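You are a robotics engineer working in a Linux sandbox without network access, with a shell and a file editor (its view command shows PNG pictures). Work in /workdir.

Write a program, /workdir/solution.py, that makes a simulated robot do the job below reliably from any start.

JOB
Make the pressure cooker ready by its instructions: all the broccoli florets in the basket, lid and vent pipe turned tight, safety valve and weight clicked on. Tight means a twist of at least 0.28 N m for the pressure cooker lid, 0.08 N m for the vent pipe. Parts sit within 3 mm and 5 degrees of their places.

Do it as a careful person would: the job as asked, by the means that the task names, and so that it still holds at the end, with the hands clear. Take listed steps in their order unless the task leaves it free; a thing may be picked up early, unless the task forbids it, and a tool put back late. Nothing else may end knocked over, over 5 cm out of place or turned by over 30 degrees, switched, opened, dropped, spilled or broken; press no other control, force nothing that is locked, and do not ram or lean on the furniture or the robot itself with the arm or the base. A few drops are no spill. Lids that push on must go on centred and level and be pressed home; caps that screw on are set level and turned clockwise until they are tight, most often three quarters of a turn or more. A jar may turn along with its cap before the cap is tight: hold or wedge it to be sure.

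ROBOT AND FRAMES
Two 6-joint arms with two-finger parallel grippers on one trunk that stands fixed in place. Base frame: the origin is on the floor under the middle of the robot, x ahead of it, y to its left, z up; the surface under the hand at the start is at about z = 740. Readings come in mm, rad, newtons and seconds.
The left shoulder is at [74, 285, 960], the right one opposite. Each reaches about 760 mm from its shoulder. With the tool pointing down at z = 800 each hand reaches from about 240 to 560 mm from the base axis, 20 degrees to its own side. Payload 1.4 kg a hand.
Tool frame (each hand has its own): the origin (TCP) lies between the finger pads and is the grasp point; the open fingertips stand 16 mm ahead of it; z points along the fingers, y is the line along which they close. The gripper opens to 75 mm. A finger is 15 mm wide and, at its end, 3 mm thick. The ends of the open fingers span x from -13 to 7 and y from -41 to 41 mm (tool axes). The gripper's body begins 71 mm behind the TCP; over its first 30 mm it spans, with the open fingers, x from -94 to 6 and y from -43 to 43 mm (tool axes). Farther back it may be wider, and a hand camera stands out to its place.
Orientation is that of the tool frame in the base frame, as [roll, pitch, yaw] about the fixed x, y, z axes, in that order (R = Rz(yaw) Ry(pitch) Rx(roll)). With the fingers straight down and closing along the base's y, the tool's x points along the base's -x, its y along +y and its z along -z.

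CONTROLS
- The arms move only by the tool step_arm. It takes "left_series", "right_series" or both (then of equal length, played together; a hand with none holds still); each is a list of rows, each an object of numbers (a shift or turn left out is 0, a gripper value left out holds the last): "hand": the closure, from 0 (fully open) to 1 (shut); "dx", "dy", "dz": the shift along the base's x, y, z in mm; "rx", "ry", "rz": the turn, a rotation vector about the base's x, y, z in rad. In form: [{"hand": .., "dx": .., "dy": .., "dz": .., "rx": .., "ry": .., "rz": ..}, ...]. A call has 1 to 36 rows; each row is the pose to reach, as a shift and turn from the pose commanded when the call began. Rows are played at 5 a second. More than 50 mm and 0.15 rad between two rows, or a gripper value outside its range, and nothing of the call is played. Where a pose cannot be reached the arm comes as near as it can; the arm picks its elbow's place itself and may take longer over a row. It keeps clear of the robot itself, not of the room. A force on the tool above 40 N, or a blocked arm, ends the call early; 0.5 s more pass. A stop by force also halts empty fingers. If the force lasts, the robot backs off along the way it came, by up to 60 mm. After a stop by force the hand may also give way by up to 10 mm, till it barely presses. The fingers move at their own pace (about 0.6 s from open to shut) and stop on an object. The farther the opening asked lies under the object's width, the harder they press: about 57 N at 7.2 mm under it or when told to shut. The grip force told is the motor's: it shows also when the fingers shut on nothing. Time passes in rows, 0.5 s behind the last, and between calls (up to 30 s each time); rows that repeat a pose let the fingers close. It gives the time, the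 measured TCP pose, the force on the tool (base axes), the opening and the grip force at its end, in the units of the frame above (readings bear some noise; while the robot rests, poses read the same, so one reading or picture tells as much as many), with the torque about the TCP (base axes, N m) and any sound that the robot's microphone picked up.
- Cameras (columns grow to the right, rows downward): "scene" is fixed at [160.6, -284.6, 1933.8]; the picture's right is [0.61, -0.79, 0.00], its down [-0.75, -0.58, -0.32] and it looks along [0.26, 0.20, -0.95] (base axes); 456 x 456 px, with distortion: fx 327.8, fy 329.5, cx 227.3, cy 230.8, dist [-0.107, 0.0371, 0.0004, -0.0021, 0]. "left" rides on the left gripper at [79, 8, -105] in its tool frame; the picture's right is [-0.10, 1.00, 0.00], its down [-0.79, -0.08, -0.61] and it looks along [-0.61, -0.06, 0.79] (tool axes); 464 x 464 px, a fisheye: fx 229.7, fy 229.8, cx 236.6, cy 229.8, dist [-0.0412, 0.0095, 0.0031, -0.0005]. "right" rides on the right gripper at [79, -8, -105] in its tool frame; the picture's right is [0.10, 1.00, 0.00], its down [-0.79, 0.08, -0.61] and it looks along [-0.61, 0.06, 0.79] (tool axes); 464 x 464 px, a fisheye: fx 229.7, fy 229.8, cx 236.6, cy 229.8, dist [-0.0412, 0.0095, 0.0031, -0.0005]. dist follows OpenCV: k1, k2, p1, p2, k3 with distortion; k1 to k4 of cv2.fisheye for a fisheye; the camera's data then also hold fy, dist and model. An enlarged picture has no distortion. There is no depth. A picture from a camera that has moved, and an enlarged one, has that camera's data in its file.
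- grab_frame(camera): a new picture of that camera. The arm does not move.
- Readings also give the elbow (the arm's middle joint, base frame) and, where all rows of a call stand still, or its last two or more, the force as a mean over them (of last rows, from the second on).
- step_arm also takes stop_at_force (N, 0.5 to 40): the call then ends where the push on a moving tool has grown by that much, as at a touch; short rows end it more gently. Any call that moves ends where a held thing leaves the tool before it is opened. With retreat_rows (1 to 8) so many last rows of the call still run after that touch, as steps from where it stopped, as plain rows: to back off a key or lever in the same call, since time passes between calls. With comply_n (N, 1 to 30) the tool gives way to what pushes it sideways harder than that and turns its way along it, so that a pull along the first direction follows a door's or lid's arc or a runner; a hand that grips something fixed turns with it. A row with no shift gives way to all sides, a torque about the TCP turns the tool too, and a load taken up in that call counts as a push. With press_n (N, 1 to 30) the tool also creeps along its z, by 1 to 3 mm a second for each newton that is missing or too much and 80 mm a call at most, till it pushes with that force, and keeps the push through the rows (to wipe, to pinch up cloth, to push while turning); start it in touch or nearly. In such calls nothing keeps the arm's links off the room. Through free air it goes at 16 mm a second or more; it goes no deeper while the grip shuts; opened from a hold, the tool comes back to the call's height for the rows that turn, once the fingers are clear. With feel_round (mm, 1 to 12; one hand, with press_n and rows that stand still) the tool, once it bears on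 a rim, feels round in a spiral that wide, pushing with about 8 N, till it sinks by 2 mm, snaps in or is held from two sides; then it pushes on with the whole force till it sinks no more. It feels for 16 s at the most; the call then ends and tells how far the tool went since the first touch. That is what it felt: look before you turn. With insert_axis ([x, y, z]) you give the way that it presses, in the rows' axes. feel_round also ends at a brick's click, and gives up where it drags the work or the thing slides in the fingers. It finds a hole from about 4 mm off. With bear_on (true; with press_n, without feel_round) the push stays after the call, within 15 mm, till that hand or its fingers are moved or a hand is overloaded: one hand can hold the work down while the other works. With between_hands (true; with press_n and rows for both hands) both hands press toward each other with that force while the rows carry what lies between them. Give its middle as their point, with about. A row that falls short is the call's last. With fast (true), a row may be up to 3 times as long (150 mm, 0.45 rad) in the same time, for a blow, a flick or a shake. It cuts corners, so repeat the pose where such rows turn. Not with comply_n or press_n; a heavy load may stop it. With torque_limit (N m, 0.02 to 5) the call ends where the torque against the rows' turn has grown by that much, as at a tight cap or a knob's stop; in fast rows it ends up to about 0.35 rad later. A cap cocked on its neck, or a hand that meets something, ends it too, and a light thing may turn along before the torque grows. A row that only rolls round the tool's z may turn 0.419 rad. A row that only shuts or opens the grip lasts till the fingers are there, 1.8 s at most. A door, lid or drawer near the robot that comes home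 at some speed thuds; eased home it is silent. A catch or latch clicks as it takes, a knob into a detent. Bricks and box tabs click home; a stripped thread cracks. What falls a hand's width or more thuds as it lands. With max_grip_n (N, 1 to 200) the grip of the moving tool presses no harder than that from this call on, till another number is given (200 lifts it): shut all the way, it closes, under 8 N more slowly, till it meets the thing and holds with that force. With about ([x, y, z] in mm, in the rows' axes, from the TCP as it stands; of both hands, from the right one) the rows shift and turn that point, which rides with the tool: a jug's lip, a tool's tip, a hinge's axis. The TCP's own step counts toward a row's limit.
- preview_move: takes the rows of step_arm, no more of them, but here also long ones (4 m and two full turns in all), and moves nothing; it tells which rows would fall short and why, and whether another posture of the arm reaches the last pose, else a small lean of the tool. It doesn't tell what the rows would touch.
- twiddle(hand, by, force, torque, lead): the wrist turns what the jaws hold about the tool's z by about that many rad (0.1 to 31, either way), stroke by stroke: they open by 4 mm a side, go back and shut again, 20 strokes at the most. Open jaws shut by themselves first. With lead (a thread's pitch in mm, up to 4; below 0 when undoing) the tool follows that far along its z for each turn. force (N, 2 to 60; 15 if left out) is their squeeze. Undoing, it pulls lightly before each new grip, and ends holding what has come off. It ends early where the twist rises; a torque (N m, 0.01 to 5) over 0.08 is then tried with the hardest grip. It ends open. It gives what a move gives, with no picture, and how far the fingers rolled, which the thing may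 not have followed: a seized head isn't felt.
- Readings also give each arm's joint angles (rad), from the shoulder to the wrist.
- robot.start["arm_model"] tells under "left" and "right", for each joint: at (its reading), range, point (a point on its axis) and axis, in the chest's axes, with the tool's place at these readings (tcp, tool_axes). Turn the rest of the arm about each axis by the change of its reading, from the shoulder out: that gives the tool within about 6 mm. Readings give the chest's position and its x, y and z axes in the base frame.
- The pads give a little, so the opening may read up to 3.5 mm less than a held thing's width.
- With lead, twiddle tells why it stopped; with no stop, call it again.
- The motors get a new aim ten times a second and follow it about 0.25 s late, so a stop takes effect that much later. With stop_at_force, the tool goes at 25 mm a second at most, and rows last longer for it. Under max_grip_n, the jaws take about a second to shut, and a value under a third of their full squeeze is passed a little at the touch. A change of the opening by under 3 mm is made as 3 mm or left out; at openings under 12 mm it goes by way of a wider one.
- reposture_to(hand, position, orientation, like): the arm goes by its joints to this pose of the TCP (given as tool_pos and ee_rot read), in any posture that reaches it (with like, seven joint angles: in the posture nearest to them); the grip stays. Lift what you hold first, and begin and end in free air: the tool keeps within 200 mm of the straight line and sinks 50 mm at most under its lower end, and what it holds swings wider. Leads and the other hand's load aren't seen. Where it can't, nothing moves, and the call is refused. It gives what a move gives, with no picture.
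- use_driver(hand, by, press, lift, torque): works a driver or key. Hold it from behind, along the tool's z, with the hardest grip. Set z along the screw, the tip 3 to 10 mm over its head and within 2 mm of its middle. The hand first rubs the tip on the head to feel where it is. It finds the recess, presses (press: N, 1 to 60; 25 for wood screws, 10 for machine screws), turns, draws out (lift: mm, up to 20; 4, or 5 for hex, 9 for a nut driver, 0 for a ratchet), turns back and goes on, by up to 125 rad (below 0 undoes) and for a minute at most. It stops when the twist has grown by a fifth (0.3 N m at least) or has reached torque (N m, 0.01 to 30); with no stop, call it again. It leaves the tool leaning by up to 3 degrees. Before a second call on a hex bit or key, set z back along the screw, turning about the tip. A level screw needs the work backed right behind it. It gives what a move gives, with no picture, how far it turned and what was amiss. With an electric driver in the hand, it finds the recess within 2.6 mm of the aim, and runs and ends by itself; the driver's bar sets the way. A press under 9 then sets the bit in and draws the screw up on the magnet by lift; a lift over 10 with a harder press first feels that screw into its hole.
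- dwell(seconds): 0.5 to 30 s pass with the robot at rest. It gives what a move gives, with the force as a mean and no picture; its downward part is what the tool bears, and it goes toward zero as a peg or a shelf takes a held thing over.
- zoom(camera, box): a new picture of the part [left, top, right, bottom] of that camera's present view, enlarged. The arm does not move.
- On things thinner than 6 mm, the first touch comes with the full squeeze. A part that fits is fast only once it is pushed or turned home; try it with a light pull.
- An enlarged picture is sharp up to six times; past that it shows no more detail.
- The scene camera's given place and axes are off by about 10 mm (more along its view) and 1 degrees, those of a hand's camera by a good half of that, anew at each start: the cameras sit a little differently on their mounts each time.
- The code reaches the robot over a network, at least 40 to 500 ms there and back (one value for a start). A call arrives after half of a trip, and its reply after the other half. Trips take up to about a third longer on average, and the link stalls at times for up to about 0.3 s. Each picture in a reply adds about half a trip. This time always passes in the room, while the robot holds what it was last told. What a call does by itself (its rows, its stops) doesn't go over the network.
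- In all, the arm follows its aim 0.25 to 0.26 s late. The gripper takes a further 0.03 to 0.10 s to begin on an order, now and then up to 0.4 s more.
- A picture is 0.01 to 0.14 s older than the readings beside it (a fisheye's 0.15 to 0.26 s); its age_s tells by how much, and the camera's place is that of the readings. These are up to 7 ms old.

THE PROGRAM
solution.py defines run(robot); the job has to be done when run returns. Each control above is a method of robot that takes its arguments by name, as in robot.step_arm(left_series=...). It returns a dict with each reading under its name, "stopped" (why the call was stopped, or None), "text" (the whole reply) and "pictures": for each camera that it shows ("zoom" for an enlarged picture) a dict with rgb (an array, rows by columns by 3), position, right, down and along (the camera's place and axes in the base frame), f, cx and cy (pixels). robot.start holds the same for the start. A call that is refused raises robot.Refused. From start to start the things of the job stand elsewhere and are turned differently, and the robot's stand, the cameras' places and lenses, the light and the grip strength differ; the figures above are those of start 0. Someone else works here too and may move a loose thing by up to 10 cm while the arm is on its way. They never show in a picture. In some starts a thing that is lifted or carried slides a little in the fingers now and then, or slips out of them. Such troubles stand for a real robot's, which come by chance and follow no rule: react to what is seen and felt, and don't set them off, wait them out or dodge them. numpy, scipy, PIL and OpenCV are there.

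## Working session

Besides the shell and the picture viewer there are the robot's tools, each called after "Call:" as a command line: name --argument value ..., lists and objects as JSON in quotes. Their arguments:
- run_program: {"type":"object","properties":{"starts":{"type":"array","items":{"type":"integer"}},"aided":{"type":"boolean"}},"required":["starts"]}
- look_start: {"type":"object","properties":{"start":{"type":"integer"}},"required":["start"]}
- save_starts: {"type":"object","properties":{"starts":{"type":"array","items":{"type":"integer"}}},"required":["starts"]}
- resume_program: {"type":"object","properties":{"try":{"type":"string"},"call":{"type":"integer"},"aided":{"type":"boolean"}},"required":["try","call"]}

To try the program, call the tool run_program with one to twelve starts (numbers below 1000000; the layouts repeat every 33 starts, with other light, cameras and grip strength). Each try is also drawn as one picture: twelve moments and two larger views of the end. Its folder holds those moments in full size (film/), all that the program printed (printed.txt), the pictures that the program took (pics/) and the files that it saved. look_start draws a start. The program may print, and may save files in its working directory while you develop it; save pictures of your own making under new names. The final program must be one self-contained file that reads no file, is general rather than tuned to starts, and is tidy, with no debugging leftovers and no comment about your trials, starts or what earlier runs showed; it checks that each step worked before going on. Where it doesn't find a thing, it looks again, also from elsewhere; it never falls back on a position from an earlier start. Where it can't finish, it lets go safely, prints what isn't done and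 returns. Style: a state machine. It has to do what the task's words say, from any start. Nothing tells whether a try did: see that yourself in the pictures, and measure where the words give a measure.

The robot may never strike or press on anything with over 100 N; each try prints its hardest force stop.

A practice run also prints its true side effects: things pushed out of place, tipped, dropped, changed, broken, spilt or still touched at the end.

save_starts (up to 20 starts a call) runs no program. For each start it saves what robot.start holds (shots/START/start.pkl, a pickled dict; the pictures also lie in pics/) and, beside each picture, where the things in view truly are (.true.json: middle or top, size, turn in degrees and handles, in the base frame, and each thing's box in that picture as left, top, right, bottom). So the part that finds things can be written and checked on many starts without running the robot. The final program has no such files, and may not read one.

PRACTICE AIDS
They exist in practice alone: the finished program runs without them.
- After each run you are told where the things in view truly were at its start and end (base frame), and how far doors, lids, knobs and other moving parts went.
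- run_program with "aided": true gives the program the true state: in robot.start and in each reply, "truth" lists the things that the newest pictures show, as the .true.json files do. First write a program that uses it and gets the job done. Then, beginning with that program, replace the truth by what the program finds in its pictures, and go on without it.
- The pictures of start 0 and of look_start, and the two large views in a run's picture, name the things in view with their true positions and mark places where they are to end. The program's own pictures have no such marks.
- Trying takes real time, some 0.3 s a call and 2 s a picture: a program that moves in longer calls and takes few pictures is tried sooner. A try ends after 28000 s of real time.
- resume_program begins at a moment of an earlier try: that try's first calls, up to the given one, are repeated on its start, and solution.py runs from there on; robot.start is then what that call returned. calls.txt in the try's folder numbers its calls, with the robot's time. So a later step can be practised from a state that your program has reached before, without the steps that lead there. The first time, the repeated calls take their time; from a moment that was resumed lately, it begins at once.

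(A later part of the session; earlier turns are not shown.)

```bash
cd /workdir && cat dev/src/70_bench.py dev/src/60_plan.py
```

```text
# ---------------------------------------------------------------- finding, taking and setting down

# Azimuth (degrees), radius, height, pitch and roll (degrees) of the postures from which the table is searched.
LOOKOUTS = {"left": [(-35, 300, 250, 8, 0), (-20, 330, 220, 3, 60), (-12, 320, 240, 28, 0), (22, 310, 240, 20, 0),
                     (18, 330, 220, 3, -65)],
            "right": [(40, 300, 250, 8, 0), (15, 330, 220, 3, -60), (18, 320, 240, 28, 0), (-4, 300, 240, 12, 0),
                      (5, 330, 220, 3, 60)]}


class Bench:
    """The two arms and what they know of the table."""

    def __init__(self, robot):
        readings = dict(robot.start)
        self.left, self.right = self.arms = [Arm(robot, side, readings) for side in ("left", "right")]
        self.calibration, self.chart, self.wanted = Calibration(self.arms), None, None
        self.pot, self.lid, self.basket, self.trivet, self.ring = self.big = [Pot(), Lid(), Basket(), Trivet(), Ring()]
        self.pipe, self.valve, self.weight, self.florets = Pipe(), Valve(), Weight(), [Floret() for _ in range(3)]
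        self.things = self.big + [self.pipe, self.valve, self.weight] + self.florets
        self.ring.level = TABLE + 15

    def room(self, *without):
        if self.chart is None:
            return Room(None, [[(520, 50, SOLID, 400, TABLE + 120)]])
        held = [arm.held for arm in self.arms]
        return Room(self.chart, [thing.obstacles() for thing in self.things
                                 if thing.frame is not None and thing not in without and thing not in held])

    def park(self, arm):
        """Draw the arm up and swing it out to its own side, as far as the wall allows."""
        azimuths = [45] if arm is self.left else [-5] if self.chart is None else [-45, -35, -25, -15, -5]
        tools = np.array([arm.reach.tool([rad(azimuth), 250, 220, 0.1, 0, 0]) for azimuth in azimuths])
        tool = tools[np.argmax(np.minimum(arm.clearance(self.room(), tools, hand_shape(FULL_OPENING)), 50))]
        if gap(arm.tool, tool)[0] > 30:
            arm.travel(tool, self.room())

    def use(self, arm):
        self.park(self.right if arm is self.left else self.left)

    def look_about(self, arm, swing=0.0):
        """Go from lookout to lookout and give a picture at each."""
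        self.use(arm)
        for azimuth, radius, height, pitch, roll in LOOKOUTS[arm.side]:
            posture = [rad(azimuth + swing), radius, height, rad(pitch), 0, rad(roll)]
            arm.travel(arm.reach.tool(posture), self.room(), FULL_OPENING)
            yield arm.view()

    def survey(self, swing):
        """Calibrate both hands, chart the table and find the things on it."""
        views = []
        for arm in self.arms:
            own, fingers = zip(*[(view, arm.finger_view()) for view in self.look_about(arm, swing)])
            if not arm.calibrate_camera(fingers):
                raise Trouble("the %s camera does not make out its fingers" % arm.side)
            for view in own:
                view.aim()
            arm.table_tint = table_tint(own)
            views += own
        self.calibration = Calibration(self.arms)
        for thing in self.big:
            sightings = round_sightings(thing, views)
            if not sightings:
                raise Trouble("the %s is not to be seen" % thing.name)
            for _, _, view, found in sightings:
                self.calibration.add(view, found.frame, thing, thing.level)
        self.calibration.solve(4)
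        for view in views:
            view.aim()
        for thing in self.big:
            thing.frame = thing.find_turn(views, pose([*self.calibration.marks[thing.mark], thing.level]))
            thing.fitted = True
        self.chart = Chart(views, self.big[:4], self.ring.place)
        for thing in self.things[len(self.big):]:
            self.pick_out(thing, views)

    def pick_out(self, thing, views):
        """Find roughly where a thing stands on the table. True if these pictures show it."""
        if thing.small:
            covers = [self.pot, self.lid, self.basket] + [self.ring] * (thing is self.weight)
            claimed = [other.place for other in self.things
                       if other is not thing and other.name == thing.name and other.frame is not None]
            places = [place for place in small_sightings(thing, views, covers, self.chart)
                      if all(flat_distance(place, other) > 30 for other in claimed)]
            levels = [self.chart.level(place) for place in places]
            if not places and self.lid.frame is not None:
                levels = [self.lid.place[2] + 25]
                places = [place for view in views for place, _ in blobs(view, thing, levels[0] + thing.pivot)
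                          if 28 < flat_distance(place, self.lid.place) < 85 and norm(place - view.eye) < 350]
            if not places:
                return False
            thing.level = levels[0]
            frame = pose([*places[0][:2], thing.level])
        else:
            others = [other for other in self.big[1:] if other.name != thing.name and other.frame is not None
                      and flat_distance(other.place, self.pot.place) > self.pot.radius]
            sightings = round_sightings(thing, views, others)
            if not sightings:
                return False
            _, _, view, found = max(sightings, key=lambda one: one[1])
            frame = thing.find_turn([view], found.frame)
        thing.frame, thing.mark, thing.fitted = frame, object(), not thing.small
        return True

    def search(self, arm, thing):
        """Look for a thing that is not where it was: from here, from higher up, then from all the lookouts."""
        if self.pick_out(thing, [arm.view()]):
            return
        arm.travel(arm.drawn_in(raised(arm.tool, max(TABLE + 230 - arm.tool[2, 3], 0))), self.room(), FULL_OPENING)
        if self.pick_out(thing, [arm.view()]):
            return
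        for swing in (0, 8):
            for other in sorted(self.arms, key=lambda one: one is not arm):
                if self.pick_out(thing, list(self.look_about(other, swing))):
                    return
        raise Trouble("the %s is nowhere to be seen" % thing.name)

    def sight(self, arm, thing, spread):
        """Measure a thing at rest that is thought to be within that spread of its frame. True if it is there."""
        view = arm.close_view(thing.middle, thing.top / 2 + 12 + 1.5 * spread) if thing.small else arm.view()
        frame = thing.measure(view, spread)
        if frame is None:
            return False
        if flat_distance(frame[:3, 3], thing.place) > 20:
            thing.mark = object()
        if thing.bands and tilt_of(frame) < rad(4) and abs(frame[2, 3] - thing.level) < 10:
            local = inverse(view.camera) @ frame
            self.calibration.add(view, frame, thing, thing.level)
            self.calibration.solve(1)
            view.aim()
            frame = view.camera @ local
        thing.frame, thing.fitted = frame, True
        return True

    def inspect(self, thing):
        """Get a close look at a thing of which only the place is known."""
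        for _ in range(4):
            if thing.frame is None:
                self.search(self.left, thing)
            if thing.fitted:
                return
            tools = pose(thing.middle) @ np.array([grip(np.zeros(3), depth, lean, yaw) for depth in (80, 125)
                                                   for lean in (0, 20, 40) for yaw in range(0, 360, 20)])
            blind = np.concatenate([np.minimum(blindness(some, self.room(thing), depth), 25) + depth / 30
                                    for some, depth in zip(np.split(tools, 2), (80, 125))])
            costs = np.array([effort(arm, tools, self.room(), FULL_OPENING) + blind for arm in self.arms])
            side, index = np.unravel_index(costs.argmin(), costs.shape)
            if costs.min() == np.inf:
                raise Trouble("the %s is out of reach" % thing.name)
            arm = self.arms[side]
            self.use(arm)
            arm.travel(tools[index], self.room(), FULL_OPENING)
            if not self.sight(arm, thing, 22):
                arm.failures.append(tools[index])
                self.search(arm, thing)
        if not thing.fitted:
            raise Trouble("the %s cannot be made out" % thing.name)

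    def grasp(self, arm, thing, tool):
        """Steer the fingers to that pose on the thing and shut them. False if it turned out to be elsewhere."""
        self.use(arm)
        arm.travel(arm.drawn_in(backed(tool, HOVER)), self.room(), thing.opening)
        for back, spread in ((NEAR, 15), (0, 6)):
            before = thing.frame
            if not self.sight(arm, thing, spread):
                arm.failures.append(tool)
                arm.line(arm.drawn_in(raised(arm.tool, 50)))
                self.search(arm, thing)
                return False
            moved = thing.motion_since(before) @ tool
            length, angle = gap(moved, tool)
            if length > 1.2 * spread or angle > rad(15):
                arm.line(arm.drawn_in(raised(arm.tool, back)))
                return False
            tool = moved
            lift = thing.small * max(thing.bottom + 2.2 - apply(tool, fingertips(thing.opening))[:, 2].min(), 0)
            arm.settle(backed(raised(tool, lift), back), thing.speed)
        there = gap(arm.tool, raised(tool, lift))[0] < 7
        if there:
            arm.shut(thing.squeeze)
            thing.mark = object()
        if not there or not thing.width[0] < arm.opening < thing.width[1]:
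            arm.failures.append(tool)
            self.let_go(arm, thing.opening)
            raise Trouble("the fingers missed the " + thing.name)
        arm.held, arm.hold, arm.lifted = thing, inverse(raised(tool, lift)) @ thing.frame, False
        return True

    def take(self, arm, thing, tool):
        if not self.grasp(arm, thing, tool):
            return False
        arm.lifted = True
        arm.steer(arm.drawn_in(raised(arm.tool, 30)), 50.0)
        self.check_hold(arm)
        return True

    def check_hold(self, arm, view=None):
        """See that the thing is still in the hand, and how it sits there."""
        thing = arm.held
        thing.frame = arm.tool @ arm.hold
        if arm.opening < thing.width[0]:
            raise Trouble("the %s slipped out of the fingers" % thing.name)
        if thing.edges:
            view = view or (arm.close_view(thing.middle, thing.top / 2 + 16) if thing.small else arm.view())
            pinch, across = apply(arm.tool, 8 * UP), arm.tool[:3, 1]
            fits = [fit(view, thing.edges, turned(thing.frame, turn(share * thing.swinging * across), pinch),
                        leeway_in_hand(arm.tool, 3, thing.swinging), 6, thing.pivot) for share in (0, -1.3, 1.3, -3.3, 3.3)]
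            found = max(fits, key=lambda one: one.score - 0.2 * gap(one.frame, thing.frame)[1])
            if found.score > thing.least_score:
                thing.frame, arm.hold = found.frame, inverse(arm.tool) @ found.frame

    def easiest(self, arm, frames):
        """Of the frames that the held thing might get, the one that suits the arm best."""
        cost = effort(arm, frames @ inverse(arm.hold), self.room(), arm.held.release)
        return frames[np.argmin(np.where(cost < np.inf, cost, 1000 - arm.slack(frames @ inverse(arm.hold))))]

    def let_go(self, arm, opening, rise=45.0):
        if arm.held:
            arm.held.frame, arm.held = arm.tool @ arm.hold, None
        arm.set_opening(opening, max_grip_n=200)
        arm.line(arm.drawn_in(raised(arm.tool, rise)), 60.0)

    def set_down(self, arm, frame, level):
        thing = arm.held
        frame = self.easiest(arm, spun(frame, [0, np.pi] if is_lying(frame) else thing.symmetry))
        arm.travel(arm.drawn_in(raised(frame, 25) @ inverse(arm.hold)), self.room())
        self.check_hold(arm)
        arm.settle(raised(frame, 10) @ inverse(arm.hold), 50.0)
        arm.steer(raised(frame, -1) @ inverse(arm.hold), 20.0)
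        self.let_go(arm, thing.release)
        thing.frame, thing.level = frame, level

    def put_aside(self, arm):
        """Set down what the hand holds, on a free spot near by."""
        thing, room = arm.held, self.room()
        thing.frame = arm.tool @ arm.hold
        choices = [(effort(arm, thing.stances(frame) @ inverse(arm.hold), room, thing.release).min() + against
                    + flat_distance(spot[:3, 3], thing.place) / 50, frame, spot[2, 3])
                   for spot, against in free_spots(thing, room, [arm.reach.foot], NO_POSTS) for frame in thing.rests(spot)]
        cost, frame, level = min(choices, key=lambda choice: choice[0], default=(np.inf, None, None))
        if cost == np.inf:
            raise Trouble("there is nowhere to set the %s down" % thing.name)
        self.set_down(arm, frame, level)

    def free_hand(self, arm):
        """After trouble: set down what is still held, or note where it was lost, and back off."""
        thing = arm.held
        if thing is not None and arm.lifted:
            arm.shut(thing.squeeze)
            if arm.opening > thing.width[0]:
                arm.line(arm.drawn_in(raised(arm.tool, 25)), 40.0)
                return self.put_aside(arm)
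            frame, arm.held = arm.tool @ arm.hold, None
            thing.level = self.chart.level(frame[:3, 3])
            thing.frame, thing.fitted = shifted(levelled(frame), (thing.level - frame[2, 3]) * UP), False
        if arm.held or arm.clearance(self.room(), arm.tool[None], arm.shape())[0] < 20:
            self.let_go(arm, min(arm.opening + 12, FULL_OPENING))

    def pull_lid_nearer(self):
        arm, lid = self.left, FarLid()
        lid.frame = self.lid.frame
        tool, shift = plan_pull(lid, arm, self.room(self.lid))
        try:
            if self.grasp(arm, lid, tool):
                arm.line(shifted(arm.tool, shift), 16.0)
                lid.frame, arm.held = arm.tool @ arm.hold, None
                arm.set_opening(lid.release, max_grip_n=200)
                arm.steer(backed(arm.tool, NEAR), 40.0)
                arm.steer(raised(arm.tool, 70), 60.0)
                if not self.sight(arm, lid, 20):
                    self.search(arm, lid)
        finally:
            self.lid.frame, self.lid.mark = lid.frame, object()

    def fetch(self, thing, goal=None, keep_off=None):
        """Get a thing into the left hand with a grip that suits the goal, or else just off the ground to keep off."""
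        self.wanted = thing
        for _ in range(10):
            self.inspect(thing)
            move = plan_move(thing, self.arms, self.room(thing), goal, keep_off)
            if move is None and thing is self.lid:
                self.pull_lid_nearer()
            elif move is None:
                raise Trouble("there is no way to take the " + thing.name)
            elif self.take(move.arm, thing, move.tool):
                if move.spot:
                    self.set_down(move.arm, *move.spot)
                if not move.spot or keep_off is not None:
                    return
        raise Trouble("the %s could not be got hold of" % thing.name)


# ---------------------------------------------------------------- planning grips, stopovers and the pot's way

HOVER, NEAR = 60.0, 24.0
STOPOVER = 7.0
CROWDED = 135.0
Move = collections.namedtuple("Move", "arm tool spot cost")


def effort(arm, tools, room, opening):
    """What speaks against each pose of the tool; infinite where it is out of reach or would hit something."""
    slack = np.min([arm.slack(tools), arm.slack(backed(tools, NEAR)) + 4, arm.slack(raised(tools, NEAR)) + 4], 0)
    cost, within = np.full(slack.shape, np.inf), slack > 4
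    tools, balls = tools[within], hand_shape(opening)
    clearance = np.minimum(arm.clearance(room, tools, balls), arm.clearance(room, backed(tools, 40), balls))
    strain = (np.maximum(24 - slack[within], 0) / 5 + np.maximum(14 - clearance, 0) / 2
              + 4 * np.arccos(np.clip(-tools[:, 2, 2], -1, 1)) + 0.6 * np.abs(arm.reach.posture(tools)[5]))
    for failed in arm.failures:
        strain += 8 * ((np.linalg.norm(tools[:, :3, 3] - failed[:3, 3], axis=1) < 30)
                       & (np.einsum("nij,ij->n", tools[:, :3, :3], failed[:3, :3]) > 2.9))
    cost[within] = np.where(clearance > 1, strain, np.inf)
    return cost


def blindness(tools, room, depth):
    """What speaks against each pose where something stands between the camera and a point that far ahead."""
    shares = np.array([0.2, 0.3, 0.4, 0.5, 0.65, 0.8])
    balls = np.array([(79 * share, 0, depth - (105 + depth + NEAR) * share, 5, 0) for share in shares])
    clearance = room.clearance(carried(tools, balls), balls[:, 3:])
    return np.where(clearance < -5, np.inf, 9.0 * (clearance < 0))


def margins(points, chart, posts):
    """How far the points are from everything that stands on the table, and from its edges."""
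    least = np.min([look_up(layer, points) for layer in (chart.inside, chart.card, chart.low)], 0)
    for x, y, _, outer, _ in posts:
        least = np.minimum(least, np.hypot(points[..., 0] - x, points[..., 1] - y) - outer)
    return least


def free_spots(thing, room, feet, keep_off):
    """Frames in which the thing could be set down, on the table or on the board, and what speaks against each."""
    points = GRID[::3, ::3].reshape(-1, 2)
    board = look_up(room.chart.board, points)
    margin = margins(points, room.chart, np.vstack([room.posts, keep_off])) - thing.radius
    margin = np.minimum(margin, np.where(board > 0, board - thing.radius, 1.5 * (-board - min(thing.radius, 22))))
    distance = np.min([np.linalg.norm(points - foot[:2], axis=1) for foot in feet], 0)
    spots, taken = [], np.zeros(len(points), bool)
    for index in np.argsort(distance / 20 - np.minimum(margin, 45)):
        if margin[index] > 8 and distance[index] < 640 and not taken[index]:
            taken |= np.linalg.norm(points - points[index], axis=1) < 40
            spots.append((pose([*points[index], room.chart.level(points[index])]), max(35 - margin[index], 0) / 6))
    return spots


def plan_move(thing, arms, room, goal=None, keep_off=None):
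    """The first move of the easiest way to bring the thing to one of the goal's frames in the first arm's hand,
    or None if there is no way.

    With keep_off, posts that mark ground to be cleared, the thing is to be set down somewhere else.
    """
    grips, drawbacks, unfitness = (np.array(part) for part in zip(*thing.grips()))

    def rate(arm, frames):
        """For each frame and grip, the effort in the best stance and the tool's pose in it."""
        stances = [thing.stances(frame) for frame in frames]
        tools = np.concatenate(stances)[:, None] @ grips
        costs = effort(arm, tools, room, thing.opening)
        if thing.small:
            costs[costs < np.inf] += blindness(tools[costs < np.inf], room, 8)
        costs = np.split(costs, np.cumsum([len(some) for some in stances])[:-1])
        return np.array([cost.min(0) for cost in costs]), tools[costs[0].argmin(0), np.arange(len(grips))]

    finish = drawbacks + unfitness
    if goal is not None:
        finish += effort(arms[0], goal[:, None] @ grips, room, thing.release).min(0)
    here = [rate(arm, [thing.frame]) for arm in arms]
    total = here[0][0][0] + finish
    best = Move(arms[0], here[0][1][total.argmin()], None, total.min() if keep_off is None else np.inf)
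    spots = free_spots(thing, room, [arm.reach.foot for arm in arms], NO_POSTS if keep_off is None else keep_off)
    if spots and best.cost > finish.min() + STOPOVER + 3:
        frames, levels, against = zip(*[(frame, spot[2, 3], cost) for spot, cost in spots for frame in thing.rests(spot)])
        there = [rate(arm, frames)[0] + np.array(against)[:, None] for arm in arms]
        onward = np.min(there[0] + finish, 1)
        for costs in there * 2 if keep_off is None else []:
            leaving = np.min(costs + onward[:, None], 0) + drawbacks + STOPOVER
            onward = np.minimum(onward, np.min(costs + leaving, 1))
        for arm, (cost, tools), costs in zip(arms, here, there):
            total = cost + drawbacks + costs + onward[:, None] + STOPOVER
            if total.min() < best.cost:
                spot, index = np.unravel_index(total.argmin(), total.shape)
                best = Move(arm, tools[index], (frames[spot], levels[spot]), total.min())
    return best if best.cost < np.inf else None


def taking_effort(arm, thing, frame, room):
    grips = np.array([one for one, _, _ in thing.grips()])
    return effort(arm, thing.stances(frame)[:, None] @ grips, room, thing.opening).min()


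def plan_pull(lid, arm, room):
    """Where to nip a lid that is out of reach, and the shift that brings it within reach."""
    bearing = arm.reach.bearing(lid.place)
    shifts = np.array([-length * toward(bearing + rad(angle)) for length in range(30, 161, 13) for angle in range(-40, 41, 10)])
    ways = lid.place + np.linspace(0, 1, 6)[:, None, None] * shifts
    spare = np.minimum(margins(ways, room.chart, room.posts), look_up(room.chart.board, ways)) - lid.radius
    spare = np.min(spare + np.maximum(12 - spare[0], 0), 0)
    taking = [min(taking_effort(arm, Lid(), shifted(lid.frame, shift + 15 * toward(bearing)), room), 60 + shift @ toward(bearing) / 8)
              for shift in shifts]
    grips, drawbacks, _ = (np.array(part) for part in zip(*lid.grips()))
    tools = pose(lid.place, turn(bearing * UP)) @ grips
    pulls = np.tile(tools, (3, len(shifts), 1, 1, 1))
    pulls[..., :3, 3] += np.array([0, 0.5, 1])[:, None, None, None] * shifts[:, None]
    clearance = arm.clearance(room, pulls, hand_shape(lid.opening)).min(0)
    cost = ((taking + np.linalg.norm(shifts, axis=1) / 40 + np.maximum(25 - spare, 0) / 4)[:, None]
            + np.maximum(25 - clearance, 0) / 3 + np.maximum(20 - arm.slack(tools), 0) / 2 + drawbacks)
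    cost[(spare[:, None] < 5) | (clearance < 3) | (arm.slack(tools) < -12)] = np.inf
    if cost.min() == np.inf:
        raise Trouble("the lid is out of reach")
    shift, index = np.unravel_index(cost.argmin(), cost.shape)
    return tools[index], shifts[shift]


def plan_way(pot, foot, chart, loose):
    """Points along which to slide the pot to where the arm works best, and the loose things that are in the way."""
    ground = np.min([chart.inside + 16, chart.board, chart.low, chart.card - 45], 0) - 80
    points = GRID[::2, ::2].reshape(-1, 2)
    distance = np.linalg.norm(points - foot[:2], axis=1)
    ends = points[(look_up(ground, points) > 8) & (distance > 290) & (distance < 410)]
    if not len(ends):
        raise Trouble("there is no room for the pot within reach")
    shares = np.linspace(0, 1, 21)[:, None]
    across = unit(ends - pot.place[:2])[:, ::-1] * [1, -1]
    bows = np.arange(-120, 121, 15)
    ways = (pot.place[:2] + shares * (ends - pot.place[:2])[:, None, None]
            + bows[:, None, None] * np.sin(np.pi * shares) * across[:, None, None])
    room = look_up(ground, ways)
    room = np.min(room + np.maximum(22 - room[..., :1], 0) * np.maximum(1 - 4 * shares[:, 0], 0), 2)
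    distance = np.linalg.norm(ends - foot[:2], axis=1)[:, None]
    cost = (np.maximum(22 - room, 0) ** 2 / 25 + np.abs(bows) / 60 + np.linalg.norm(ends - pot.place[:2], axis=1)[:, None] / 80
            + np.maximum(np.abs(distance - 335) - 20, 0) ** 2 / 110)
    gaps = []
    for thing in loose:
        apart = np.linalg.norm(ways - thing.middle[:2], axis=3)
        passing = np.min(apart - np.minimum(80 + thing.radius + 14, apart[..., :1] - 2 + 40 * shares[:, 0]), 2)
        gaps.append(np.minimum(passing, apart[..., -1] - (CROWDED + thing.radius if thing.small else 0)))
        shifting = 40 if flat_distance(thing.place, pot.place) < CROWDED else 12 if thing.radius > 90 else 6
        cost += np.where(gaps[-1] < 0, shifting, np.maximum(15 - gaps[-1], 0) / 8)
    best = np.unravel_index(cost.argmin(), cost.shape)
    return ways[best], [thing for thing, spare in zip(loose, gaps) if spare[best] < 0]
```

```bash
cd /workdir && cat dev/src/40_parts.py dev/src/45_things.py
```

```text
# ---------------------------------------------------------------- the parts' shapes (origin under the middle, z up)

def finger_edges(opening):
    corners = np.array([(6.6, 0.0, 16.9), (8.1, 1.7, 14.0), (8.7, 6.4, -13.4), (9.5, 21.8, -51.7),
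                        (-4.6, 0.0, 16.7), (-19.2, 0.0, 0.0), (-34.0, 0.1, -17.6)])
    rows = []
    for side in (-1, 1):
        points = (corners + [0, opening / 2, 0]) * [1, side, 1]
        for a, b, count, weight, outward in ((0, 1, 4, 3, UP), (1, 2, 14, 1, (0, side, 0)), (2, 3, 24, 1, (0, side, 0)),
                                             (0, 4, 4, 1, (0, -side, 0)), (4, 5, 8, 1, (0, -side, 0)),
                                             (5, 6, 10, 1, (0, -side, 0))):
            share = (np.arange(count)[:, None] + 0.5) / count
            rows.append(edges(points[a] + share * (points[b] - points[a]), unit(points[b] - points[a]), outward,
                              (0.8, 0.2, -0.3), weight))
    return np.vstack(rows)


def rounded(radius, low, high, edge):
    """The profile of a cylinder whose upper edge is rounded."""
    return [(radius, low), (radius, high - edge), (radius - 0.29 * edge, high - 0.29 * edge), (radius - edge, high)]


VALVE_CAP = turned_body([(7.4, 6.6), (8.5, 7.1)] + rounded(9, 8.2, 20, 1.6))
PIPE_NUT = turned_body([(9.81, 0), (9.81, 12)], count=6)
PIPE_TUBE = turned_body([(4.45, 12), (4.45, 32)], count=32)
WEIGHT_CAP = turned_body([(15, 18), (15, 20)])
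WEIGHT_KNOB = turned_body(rounded(9, 25, 33, 2))
WEIGHT_BODY = turned_body([(14.5, 0), (15, 0.5), (15, 18)])
STUD, SOCKET = np.array([52.4, 0.0, 35.3]), np.array([-52.4, 0.0, 34.5])
STUD_BODY = turned_body([(4, -9.5), (4, -1), (3, 0)])
SOCKET_BODY = turned_body([(11.5, -9.5), (11.5, -0.5), (11, 0)])
LID_KNOB = turned_body([(22, 36), (22, 56)])
BASKET_KNOB = turned_body([(9, 56), (9, 73)], count=24)


def valve_edges(eye):
    return outline(VALVE_CAP, eye, RED)


def pipe_edges(eye):
    nut = np.vstack([outline(PIPE_NUT, eye, BRASS, weight=0.5), creases(PIPE_NUT, eye)])
    rows = [not_behind(nut, PIPE_TUBE, eye), not_behind(outline(PIPE_TUBE, eye, BRASS, 40, 0.5), PIPE_NUT, eye)]
    if unit(eye - 32 * UP)[2] > 0.25:
        rows += [rim(4.45, 32, ANY, 24), rim(1.45, 32, DARK, 12, 2.0)]
    return np.vstack(rows)


def weight_edges(eye):
    return np.vstack([not_behind(outline(WEIGHT_CAP, eye, ANY), WEIGHT_KNOB, eye),
                      not_behind(outline(WEIGHT_KNOB, eye, ANY, 40), WEIGHT_CAP, eye, 0),
                      not_behind(outline(WEIGHT_BODY, eye, ANY, weight=0.5), WEIGHT_CAP, eye),
                      outline(WEIGHT_KNOB, eye, ANY, 32, 0.5)])


def lid_edges(eye):
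    return np.vstack([not_behind(rim(97.2, 14, GREY, 90), LID_KNOB, eye), rim(21, 55, ANY, 30)])


def far_lid_edges(eye):
    return np.vstack([not_behind(rim(97.2, 14, GREY, 90), LID_KNOB, eye), outline(LID_KNOB, eye, DARK)])


def stud_edges(eye):
    return np.vstack([outline(STUD_BODY, eye, ANY, 40), rim(3, 0, ANY, 24)])


def socket_edges(eye):
    return np.vstack([outline(SOCKET_BODY, eye, ANY), rim(7, 0, ANY, 30), rim(5.4, -1.7, (0.3, 0.3, 0.3), 30)])


def pot_edges(eye):
    return np.vstack([rim(92, 113.5, GREY), rim(77, 110, ANY)])


def trivet_edges(eye):
    return np.vstack([hoop(70.5, 23, 4, eye, ANY), rim(11, 25, ANY, 16)])


def seated_trivet_edges(eye):
    return np.vstack([hoop(70, 23, 4, eye, LIGHT), rim(10, 25, ANY, 16)])


def basket_edges(eye):
    return np.vstack([rim(73, 40, GREY), rim(70, 40, ANY)])


def seated_basket_edges(eye):
    return np.vstack([rim(72.4, 40, LIGHT), outline(BASKET_KNOB, eye, DARK, 16)])


def ring_edges(eye):
    rows = hoop(83.6, 4.5, 5, eye, BLUE)
    outward = unit(rows[:, :3] * [1, 1, 0])
    rows[:, :3] += 1.5 * np.sign(np.sum(rows[:, 6:9] * outward, 1, keepdims=True)) * outward + 2 * np.sign(rows[:, 8:9]) * UP
    return rows


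# ---------------------------------------------------------------- the things and how each is seen and held

SOLID = -1000.0
STEEL, WOOD, RUBBER = (-0.9, -0.24), (-0.3, 1.0), (-3.0, -0.75)
ALL_ROUND = rad(np.arange(0, 360, 10))
LYING = turn([0, np.pi / 2, 0]) @ turn([0, 0, np.pi / 6])


def grip(point, depth, lean, yaw=0.0):
    """The tool's pose when it pinches the point that far ahead of the TCP. Leaning forward raises its heel."""
    axes = tool_axes(rad(yaw), rad(lean))
    return pose(point - depth * axes[:, 2], axes)


def is_lying(frame):
    return tilt_of(frame) > rad(45)


class Thing:
    """A part, and where it was last seen. Its frame has the origin under its middle and z up.

    posts are upright tubes (x, y, inner and outer radius, top) that stand for it in planning.
    Its edges are fitted about the point at the pivot's height. The fingers open to "opening" to take it and to
    "release" to let go, and read a "width" while they hold it.
    """
    name, radius, top, pivot = "", 0.0, 0.0, 0.0
    width, opening, release, squeeze = (0.0, 0.0), FULL_OPENING, FULL_OPENING, 60.0
    leans, speed = (0, 10, -10, 20, -20, 30, -30, 38, 45), 50.0
    symmetry = ALL_ROUND
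    small, flank, bands, edges, seated_edges = False, None, None, None, None
    least_score, tilting, swinging = 0.4, 0.02, 0.06

    def __init__(self):
        self.frame, self.level, self.mark, self.fitted = None, TABLE, object(), False
        self.wound, self.clicked = 0.0, False

    @property
    def place(self):
        return self.frame[:3, 3]

    @property
    def middle(self):
        return apply(self.frame, self.pivot * UP)

    @property
    def plumb(self):
        """Its frame, set upright about its middle unless it lies on its side."""
        if is_lying(self.frame):
            return self.frame
        return turned(self.frame, turn_onto(self.frame[:3, 2], UP), self.middle)

    @property
    def bottom(self):
        """The height of what it rests on."""
        return self.place[2] - (self.flank if self.flank and is_lying(self.frame) else 0)

    def posts(self):
        return [(0, 0, SOLID, self.radius, self.top)]

    def obstacles(self):
        if is_lying(self.frame):
            return np.array([[*apply(self.frame, self.top / 2 * UP)[:2], SOLID, np.hypot(self.radius, self.top / 2),
                              self.level + 2 * self.radius]])
        posts = np.array(self.posts(), float)
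        posts[:, :2] = apply(self.frame, posts[:, :3] * [1, 1, 0])[:, :2]
        posts[:, 4] += self.place[2]
        return posts

    def balls(self):
        """Balls in the thing's frame that stand for it while it is carried."""
        if self.small:
            return np.array([[0, 0, self.top / 2, max(self.radius, self.top / 2), 0]])
        middles = np.vstack([circle(self.radius - 5, 5, 24), circle(self.radius / 2, 5, 8)])
        return np.column_stack([middles, np.tile([5.0, 0.0], (len(middles), 1))])

    def hull(self, margin=0.0):
        return apply(self.frame, turned_body([(self.radius + margin, 0), (self.radius + margin, self.top)], count=16))

    def solids(self):
        """Convex bodies that cover what the thing hides."""
        return [self.hull(2.0)]

    def grips(self):
        """Grips in the thing's frame, what speaks against each, and what against using it to put the thing in place."""
        return [(self.grip(lean), 0.0, self.unfitness(lean)) for lean in self.leans]

    def unfitness(self, lean):
        return 0.0

    def stances(self, frame):
        """The frames that a thing in this frame might as well have."""
        if is_lying(frame):
            return spun(frame, np.arctan2(frame[2, 1], frame[2, 0]) + np.array([0, np.pi]))
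        return spun(frame, self.symmetry)

    def motion_since(self, before):
        """How the thing has moved from that frame. A round thing's turn about its own axis does not count."""
        frame = self.frame
        if self.symmetry is ALL_ROUND:
            frame = pose(self.place, levelled(before, frame[:3, 2])[:3, :3])
        return frame @ inverse(before)

    def lying_frames(self, spot, count):
        """Frames of the thing on its side, with its middle over the spot."""
        return [pose(spot + self.flank * UP - self.top / 2 * toward(yaw), turn(yaw * UP) @ LYING)
                for yaw in np.arange(count) * 2 * np.pi / count]

    def rests(self, spot):
        """The frames in which the thing may be set down on a spot."""
        if self.flank and is_lying(self.frame):
            return [spot] + self.lying_frames(spot[:3, 3], 8)
        return spun(spot, np.arange(0, 2 * np.pi / len(self.symmetry) - 0.01, rad(40)))

    def find_turn(self, views, frame):
        return frame

    def measure(self, view, spread, seated=False):
        """The thing's frame by that picture, if it is within about that spread of where it was."""
        freedom = leeway(spread, min(spread / 2, 3 + spread / 4), min(self.tilting, 0.02) if seated else self.tilting)
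        found = fit(view, seated and self.seated_edges or self.edges, self.plumb, freedom, spread, self.pivot)
        if found.score > self.least_score + 0.8 * max(0.3 - found.seen, 0) and found.seen > 0.18:
            return found.frame


def turn_by_contrast(views, frame, angles, inside, outside, colour):
    """The frame turned to where the points inside differ most from those outside in that colour."""
    frames, gains = spun(frame, angles), np.zeros(len(angles))
    for view in views:
        pixels = [view.project(np.array([apply(one, points) for one in frames])) for points in (inside, outside)]
        change = np.sum((view.sample(view.sharp, pixels[1]) - view.sample(view.sharp, pixels[0])) * colour, -1)
        gains += np.mean(np.clip(change, -0.3, 1.0) * view.shows(pixels[0]) * view.shows(pixels[1]), 1)
    return frames[np.argmax(ndimage.gaussian_filter1d(gains, 2, mode="wrap"))]


class Pot(Thing):
    name, radius, top, pivot = "pot", 92.0, 114.0, 112.0
    width, opening, release = (11.0, 24.0), 42.0, 42.0
    tilting = 0.01
    bands = [(55, 112, *STEEL)]
    edges = staticmethod(pot_edges)

    def posts(self):
        return [(0, 0, 77, 92, 114)] + [(x, y, SOLID, 16, 87) for x in (-107, 107) for y in (-11, 11)]

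    def hull(self, margin=0.0):
        handles = [(x, y, z) for x in (-124 - margin, 124 + margin) for y in (-26, 26) for z in (68, 88)]
        return np.vstack([super().hull(margin), apply(self.frame, handles)])

    def grips(self):
        brim = np.array([0, 84.5, 109])
        return [(turned(grip(brim, 2, lean, yaw), turn([rad(-skew), 0, 0]), brim), skew / 5, 0.0)
                for lean in (0, 15, 30) for yaw in (0, 180) for skew in (0, 10, 20, 30, 38)]

    def find_turn(self, views, frame):
        inside = np.array([(x, y, 80) for x in (-114, -104, 104, 114) for y in (-20, -10, 0, 10, 20)], float)
        outside = inside @ turn(rad(45) * UP)
        return turn_by_contrast(views, frame, rad(np.arange(-90, 90, 3)), inside, outside, np.add(GREY, DARK))


class Trivet(Thing):
    name, radius, top, pivot = "trivet", 73.0, 25.0, 23.0
    width, opening, release = (0.8, 6.5), 20.0, 14.0
    symmetry = rad([0, 120, 240])
    bands = [(45, 23, *WOOD), (85, 23, *WOOD), (70.5, 23, -0.75, 0.2)]
    edges, seated_edges = staticmethod(trivet_edges), staticmethod(seated_trivet_edges)

    def posts(self):
        return [(0, 0, SOLID, 11, 25), (0, 0, 68, 73, 25)]

    def solids(self):
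        return []

    def grips(self):
        inward = [(grip([-26, 0, 21], 7, lean), 0.0, 0.0 if 0 < lean < 20 else np.inf)
                  for lean in (10, 16, 4, 25, 35, 45, -15)]
        return inward + [(grip([-40, 0, 21], 7, lean, 180), 2.0, np.inf) for lean in (0, 15, 30, 45)]

    def find_turn(self, views, frame):
        spokes = spun(np.eye(4), self.symmetry)
        inside, outside = (np.vstack([apply(spoke, [(-out, side, 24) for out in range(18, 62, 4) for side in sides])
                                      for spoke in spokes]) for sides in ((0, 0), (-7, 7)))
        return turn_by_contrast(views, frame, rad(np.arange(-60, 60, 1.0)), inside, outside, GREY)

    def measure(self, view, spread, seated=False):
        frame = super().measure(view, spread, seated)
        return frame if frame is None else self.find_turn([view], frame)


class Basket(Thing):
    name, radius, top, pivot = "basket", 73.0, 74.0, 40.0
    width, opening, release = (13.0, 22.0), 42.0, 32.0
    bands = [(50, 40, *STEEL), (85, 40, *WOOD)]
    edges, seated_edges = staticmethod(basket_edges), staticmethod(seated_basket_edges)

    def posts(self):
        return [(0, 0, SOLID, 10, 74), (0, 0, 66, 73, 40)]

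    def grip(self, lean):
        return grip([0, 0, 65], 5, lean)

    def solids(self):
        return [apply(self.frame, turned_body(profile, count=24)) for profile in ([(75, 0), (75, 41)], [(11, 40), (11, 76)])]


class Ring(Thing):
    name, radius, top, pivot = "ring", 87.0, 9.0, 4.5
    width, opening, release, squeeze = (3.0, 12.0), 26.0, 17.0, 25.0
    tilting = 0.06
    bands = [(83.5, 4.5, *RUBBER)]
    edges = staticmethod(ring_edges)

    def posts(self):
        return [(0, 0, 80, 87, 9)]

    def solids(self):
        hoops = np.stack([apply(self.frame, circle(radius, height, 36)) for radius in (78, 89) for height in (-1, 10)], 1)
        return np.concatenate([hoops, np.roll(hoops, 1, 0)], 1)

    def grips(self):
        return [(grip([0, 83.5, 4.5], 13.5 + lean / 15, lean, yaw), lean / 8, 0.0)
                for lean in (0, 15, 30) for yaw in (0, 180)]


class Lid(Thing):
    name, radius, top, pivot = "lid", 98.0, 58.0, 14.0
    width, opening, release = (36.0, 49.0), 66.0, 60.0
    leans = (0, 10, -10, 20, 30, 38, 45, 52)
    bands = [(60, 24, *STEEL), (110, 14, *WOOD)]
    edges = staticmethod(lid_edges)

    def posts(self):
        return [(0, 0, SOLID, 23, 58), (0, 0, SOLID, 76, 25), (0, 0, SOLID, 98, 16)]

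    def solids(self):
        return [apply(self.frame, turned_body([(radius + 2, 0), (radius + 2, top + 1)], count=24))
                for _, _, _, radius, top in self.posts()]

    def grip(self, lean):
        return grip([0, 0, 47], 3, lean)

    def unfitness(self, lean):
        """A hand that leans far sees little of the pot past the lid."""
        return 25.0 * (lean > 30)

    def find_turn(self, views, frame):
        """By the socket's dark hole or the red valve in it, and by the brass pipe on the stud."""
        marks = ((SOCKET, 34.5, 2.5, 8.5), (SOCKET, 46, 4, 17), (STUD, 36, 5, 16))
        inside = np.vstack([circle(radius, height, 12, centre) for centre, height, radius, _ in marks])
        outside = np.vstack([circle(radius, height, 12, centre) for centre, height, _, radius in marks])
        colours = np.repeat([(0.45, 0.35, 0), (-1.2, 1.7, -0.5), (0, -1.5, 1.5)], 12, 0)
        return turn_by_contrast(views, frame, rad(np.arange(0, 360, 1.0)), inside, outside, colours)


class FarLid(Lid):
    """The lid beyond the reach of a proper grip. The hand lies on its side and nips the near edge of the knob."""
    width, opening, release, speed = (17.0, 33.0), 36.0, 38.0, 20.0
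    edges = staticmethod(far_lid_edges)

    def grips(self):
        sideways = [tool_axes(rad(roll), rad(lean), 0.0) for lean in (62, 66, 70, 74) for roll in (-90, 90)]
        return [(pose([-15, 0, 30.5] + axes @ [0, np.sign(axes[2, 1]) * self.opening / 2, -FINGERTIP], axes),
                 -15 * axes[2, 2], np.inf) for axes in sideways]


class Floret(Thing):
    """It lies on its side, with the origin under its head and x pointing away from its stem."""
    name, radius, top, pivot, small = "floret", 30.0, 41.0, 21.0, True
    width, opening, release, squeeze = (24.0, 58.0), 68.0, 58.0, 12.0
    symmetry = [0.0]
    area = (500, 3200)

    @staticmethod
    def coloured(tint):
        return (tint[..., 0] < -0.36) & (tint[..., 1] > 0.1)

    def posts(self):
        return [(0, 0, SOLID, 14, 41), (0, 12, SOLID, 12, 35), (0, -12, SOLID, 12, 35), (-26, 0, SOLID, 11, 28)]

    def measure(self, view, spread):
        """The head may hide the stem from the side, so a floret that has not moved keeps its heading."""
        patches = blobs(view, self, self.level + self.pivot)
        place, pixels = min(patches, key=lambda one: flat_distance(one[0], self.place), default=(None, None))
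        if place is not None and flat_distance(place, self.place) < 2 * spread + 10:
            light = view.sharp[pixels[:, 1].astype(int), pixels[:, 0].astype(int), 1]
            stem = light > np.mean(np.percentile(light, [30, 95]))
            points = view.on_level(pixels, self.level + self.pivot)
            head = points[~stem].mean(0)
            at_rest = self.fitted and flat_distance(head, self.place) < 14
            ahead = self.frame[:3, 0] if at_rest else head - points[stem].mean(0)
            return pose([*head[:2], self.level], turn(heading(ahead) * UP))

    def grips(self):
        yaws = (0, 20, -20, 40, -40, 65, -65, 90, -90, 120, -120, 155, -155, 180)
        return [(grip([-9 * np.sin(rad(yaw)) ** 2, 0, 20], 7, lean, yaw), 14 * abs(np.sin(rad(yaw))) ** 1.5, 0.0)
                for lean in (0, 12, -12, 25, 40) for yaw in yaws]


class Fitting(Thing):
    """A small part that goes onto the lid upright, and may be found lying on its flank."""
    small, twists = True, [0.0]
    leans = (0, 15, -15, 30, 40, 45, 50, 55, -35, -40, -45, -50, 75, -75, 90, -90)

    def unfitness(self, lean):
        return np.inf if lean else 0.0

    def measure(self, view, spread):
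        guesses = spun(raised(self.plumb, (self.level - self.bottom) / 2), self.twists)
        if not self.fitted:
            patches = [place for place, _ in blobs(view, self, self.level + self.flank)]
            spot = np.r_[min(patches, key=lambda one: flat_distance(one, self.place), default=self.place)[:2], self.level]
            guesses, spread = [pose(spot), pose(spot, turn(rad(30) * UP))] + self.lying_frames(spot, 12), 7
        fits = [fit(view, self.edges, guess, leeway(spread, 3 + spread / 10, 0.025, 0.2), spread, self.pivot) for guess in guesses]
        found = max(fits, key=lambda one: one.score)
        if found.score > self.least_score and found.seen > 0.3:
            return found.frame


class Valve(Fitting):
    name, radius, top, pivot, flank = "safety valve", 9.0, 20.0, 14.0, 9.0
    width, opening, release = (14.0, 20.5), 38.0, 30.0
    area, swinging = (170, 700), 0.005
    edges = staticmethod(valve_edges)

    @staticmethod
    def coloured(tint):
        return tint[..., 0] > 0.42

    def grip(self, lean):
        return grip([0, 0, 14], 11.5 + abs(lean) / 50, lean)


class Weight(Fitting):
    name, radius, top, pivot, flank = "weight", 15.0, 33.0, 22.0, 15.0
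    width, opening, release = (26.0, 32.5), 50.0, 42.0
    area = (330, 1500)
    edges = staticmethod(weight_edges)

    @staticmethod
    def coloured(tint):
        warmth = tint[..., 0] + tint[..., 1]
        return (warmth < -0.15) & (warmth + 0.4 * tint[..., 2] < -0.42) & (tint[..., 2] < -0.25) & (tint[..., 0] > -0.4)

    def grip(self, lean):
        return grip([0, 0, 13], 8, lean)


class Pipe(Fitting):
    name, radius, top, pivot, flank = "vent pipe", 10.0, 32.0, 12.0, 8.5
    width, opening, release = (5.0, 21.0), 32.0, 24.0
    area, twists, least_score = (130, 800), rad([0, 20, -20]), 0.33
    edges = staticmethod(pipe_edges)

    @staticmethod
    def coloured(tint):
        return (tint[..., 1] > 0.31) & (np.abs(tint[..., 0]) < 0.25)

    def grip(self, lean):
        return grip([0, 0, 24], max(8 + abs(lean) / 20, 11 - abs(lean) / 10), lean)
```

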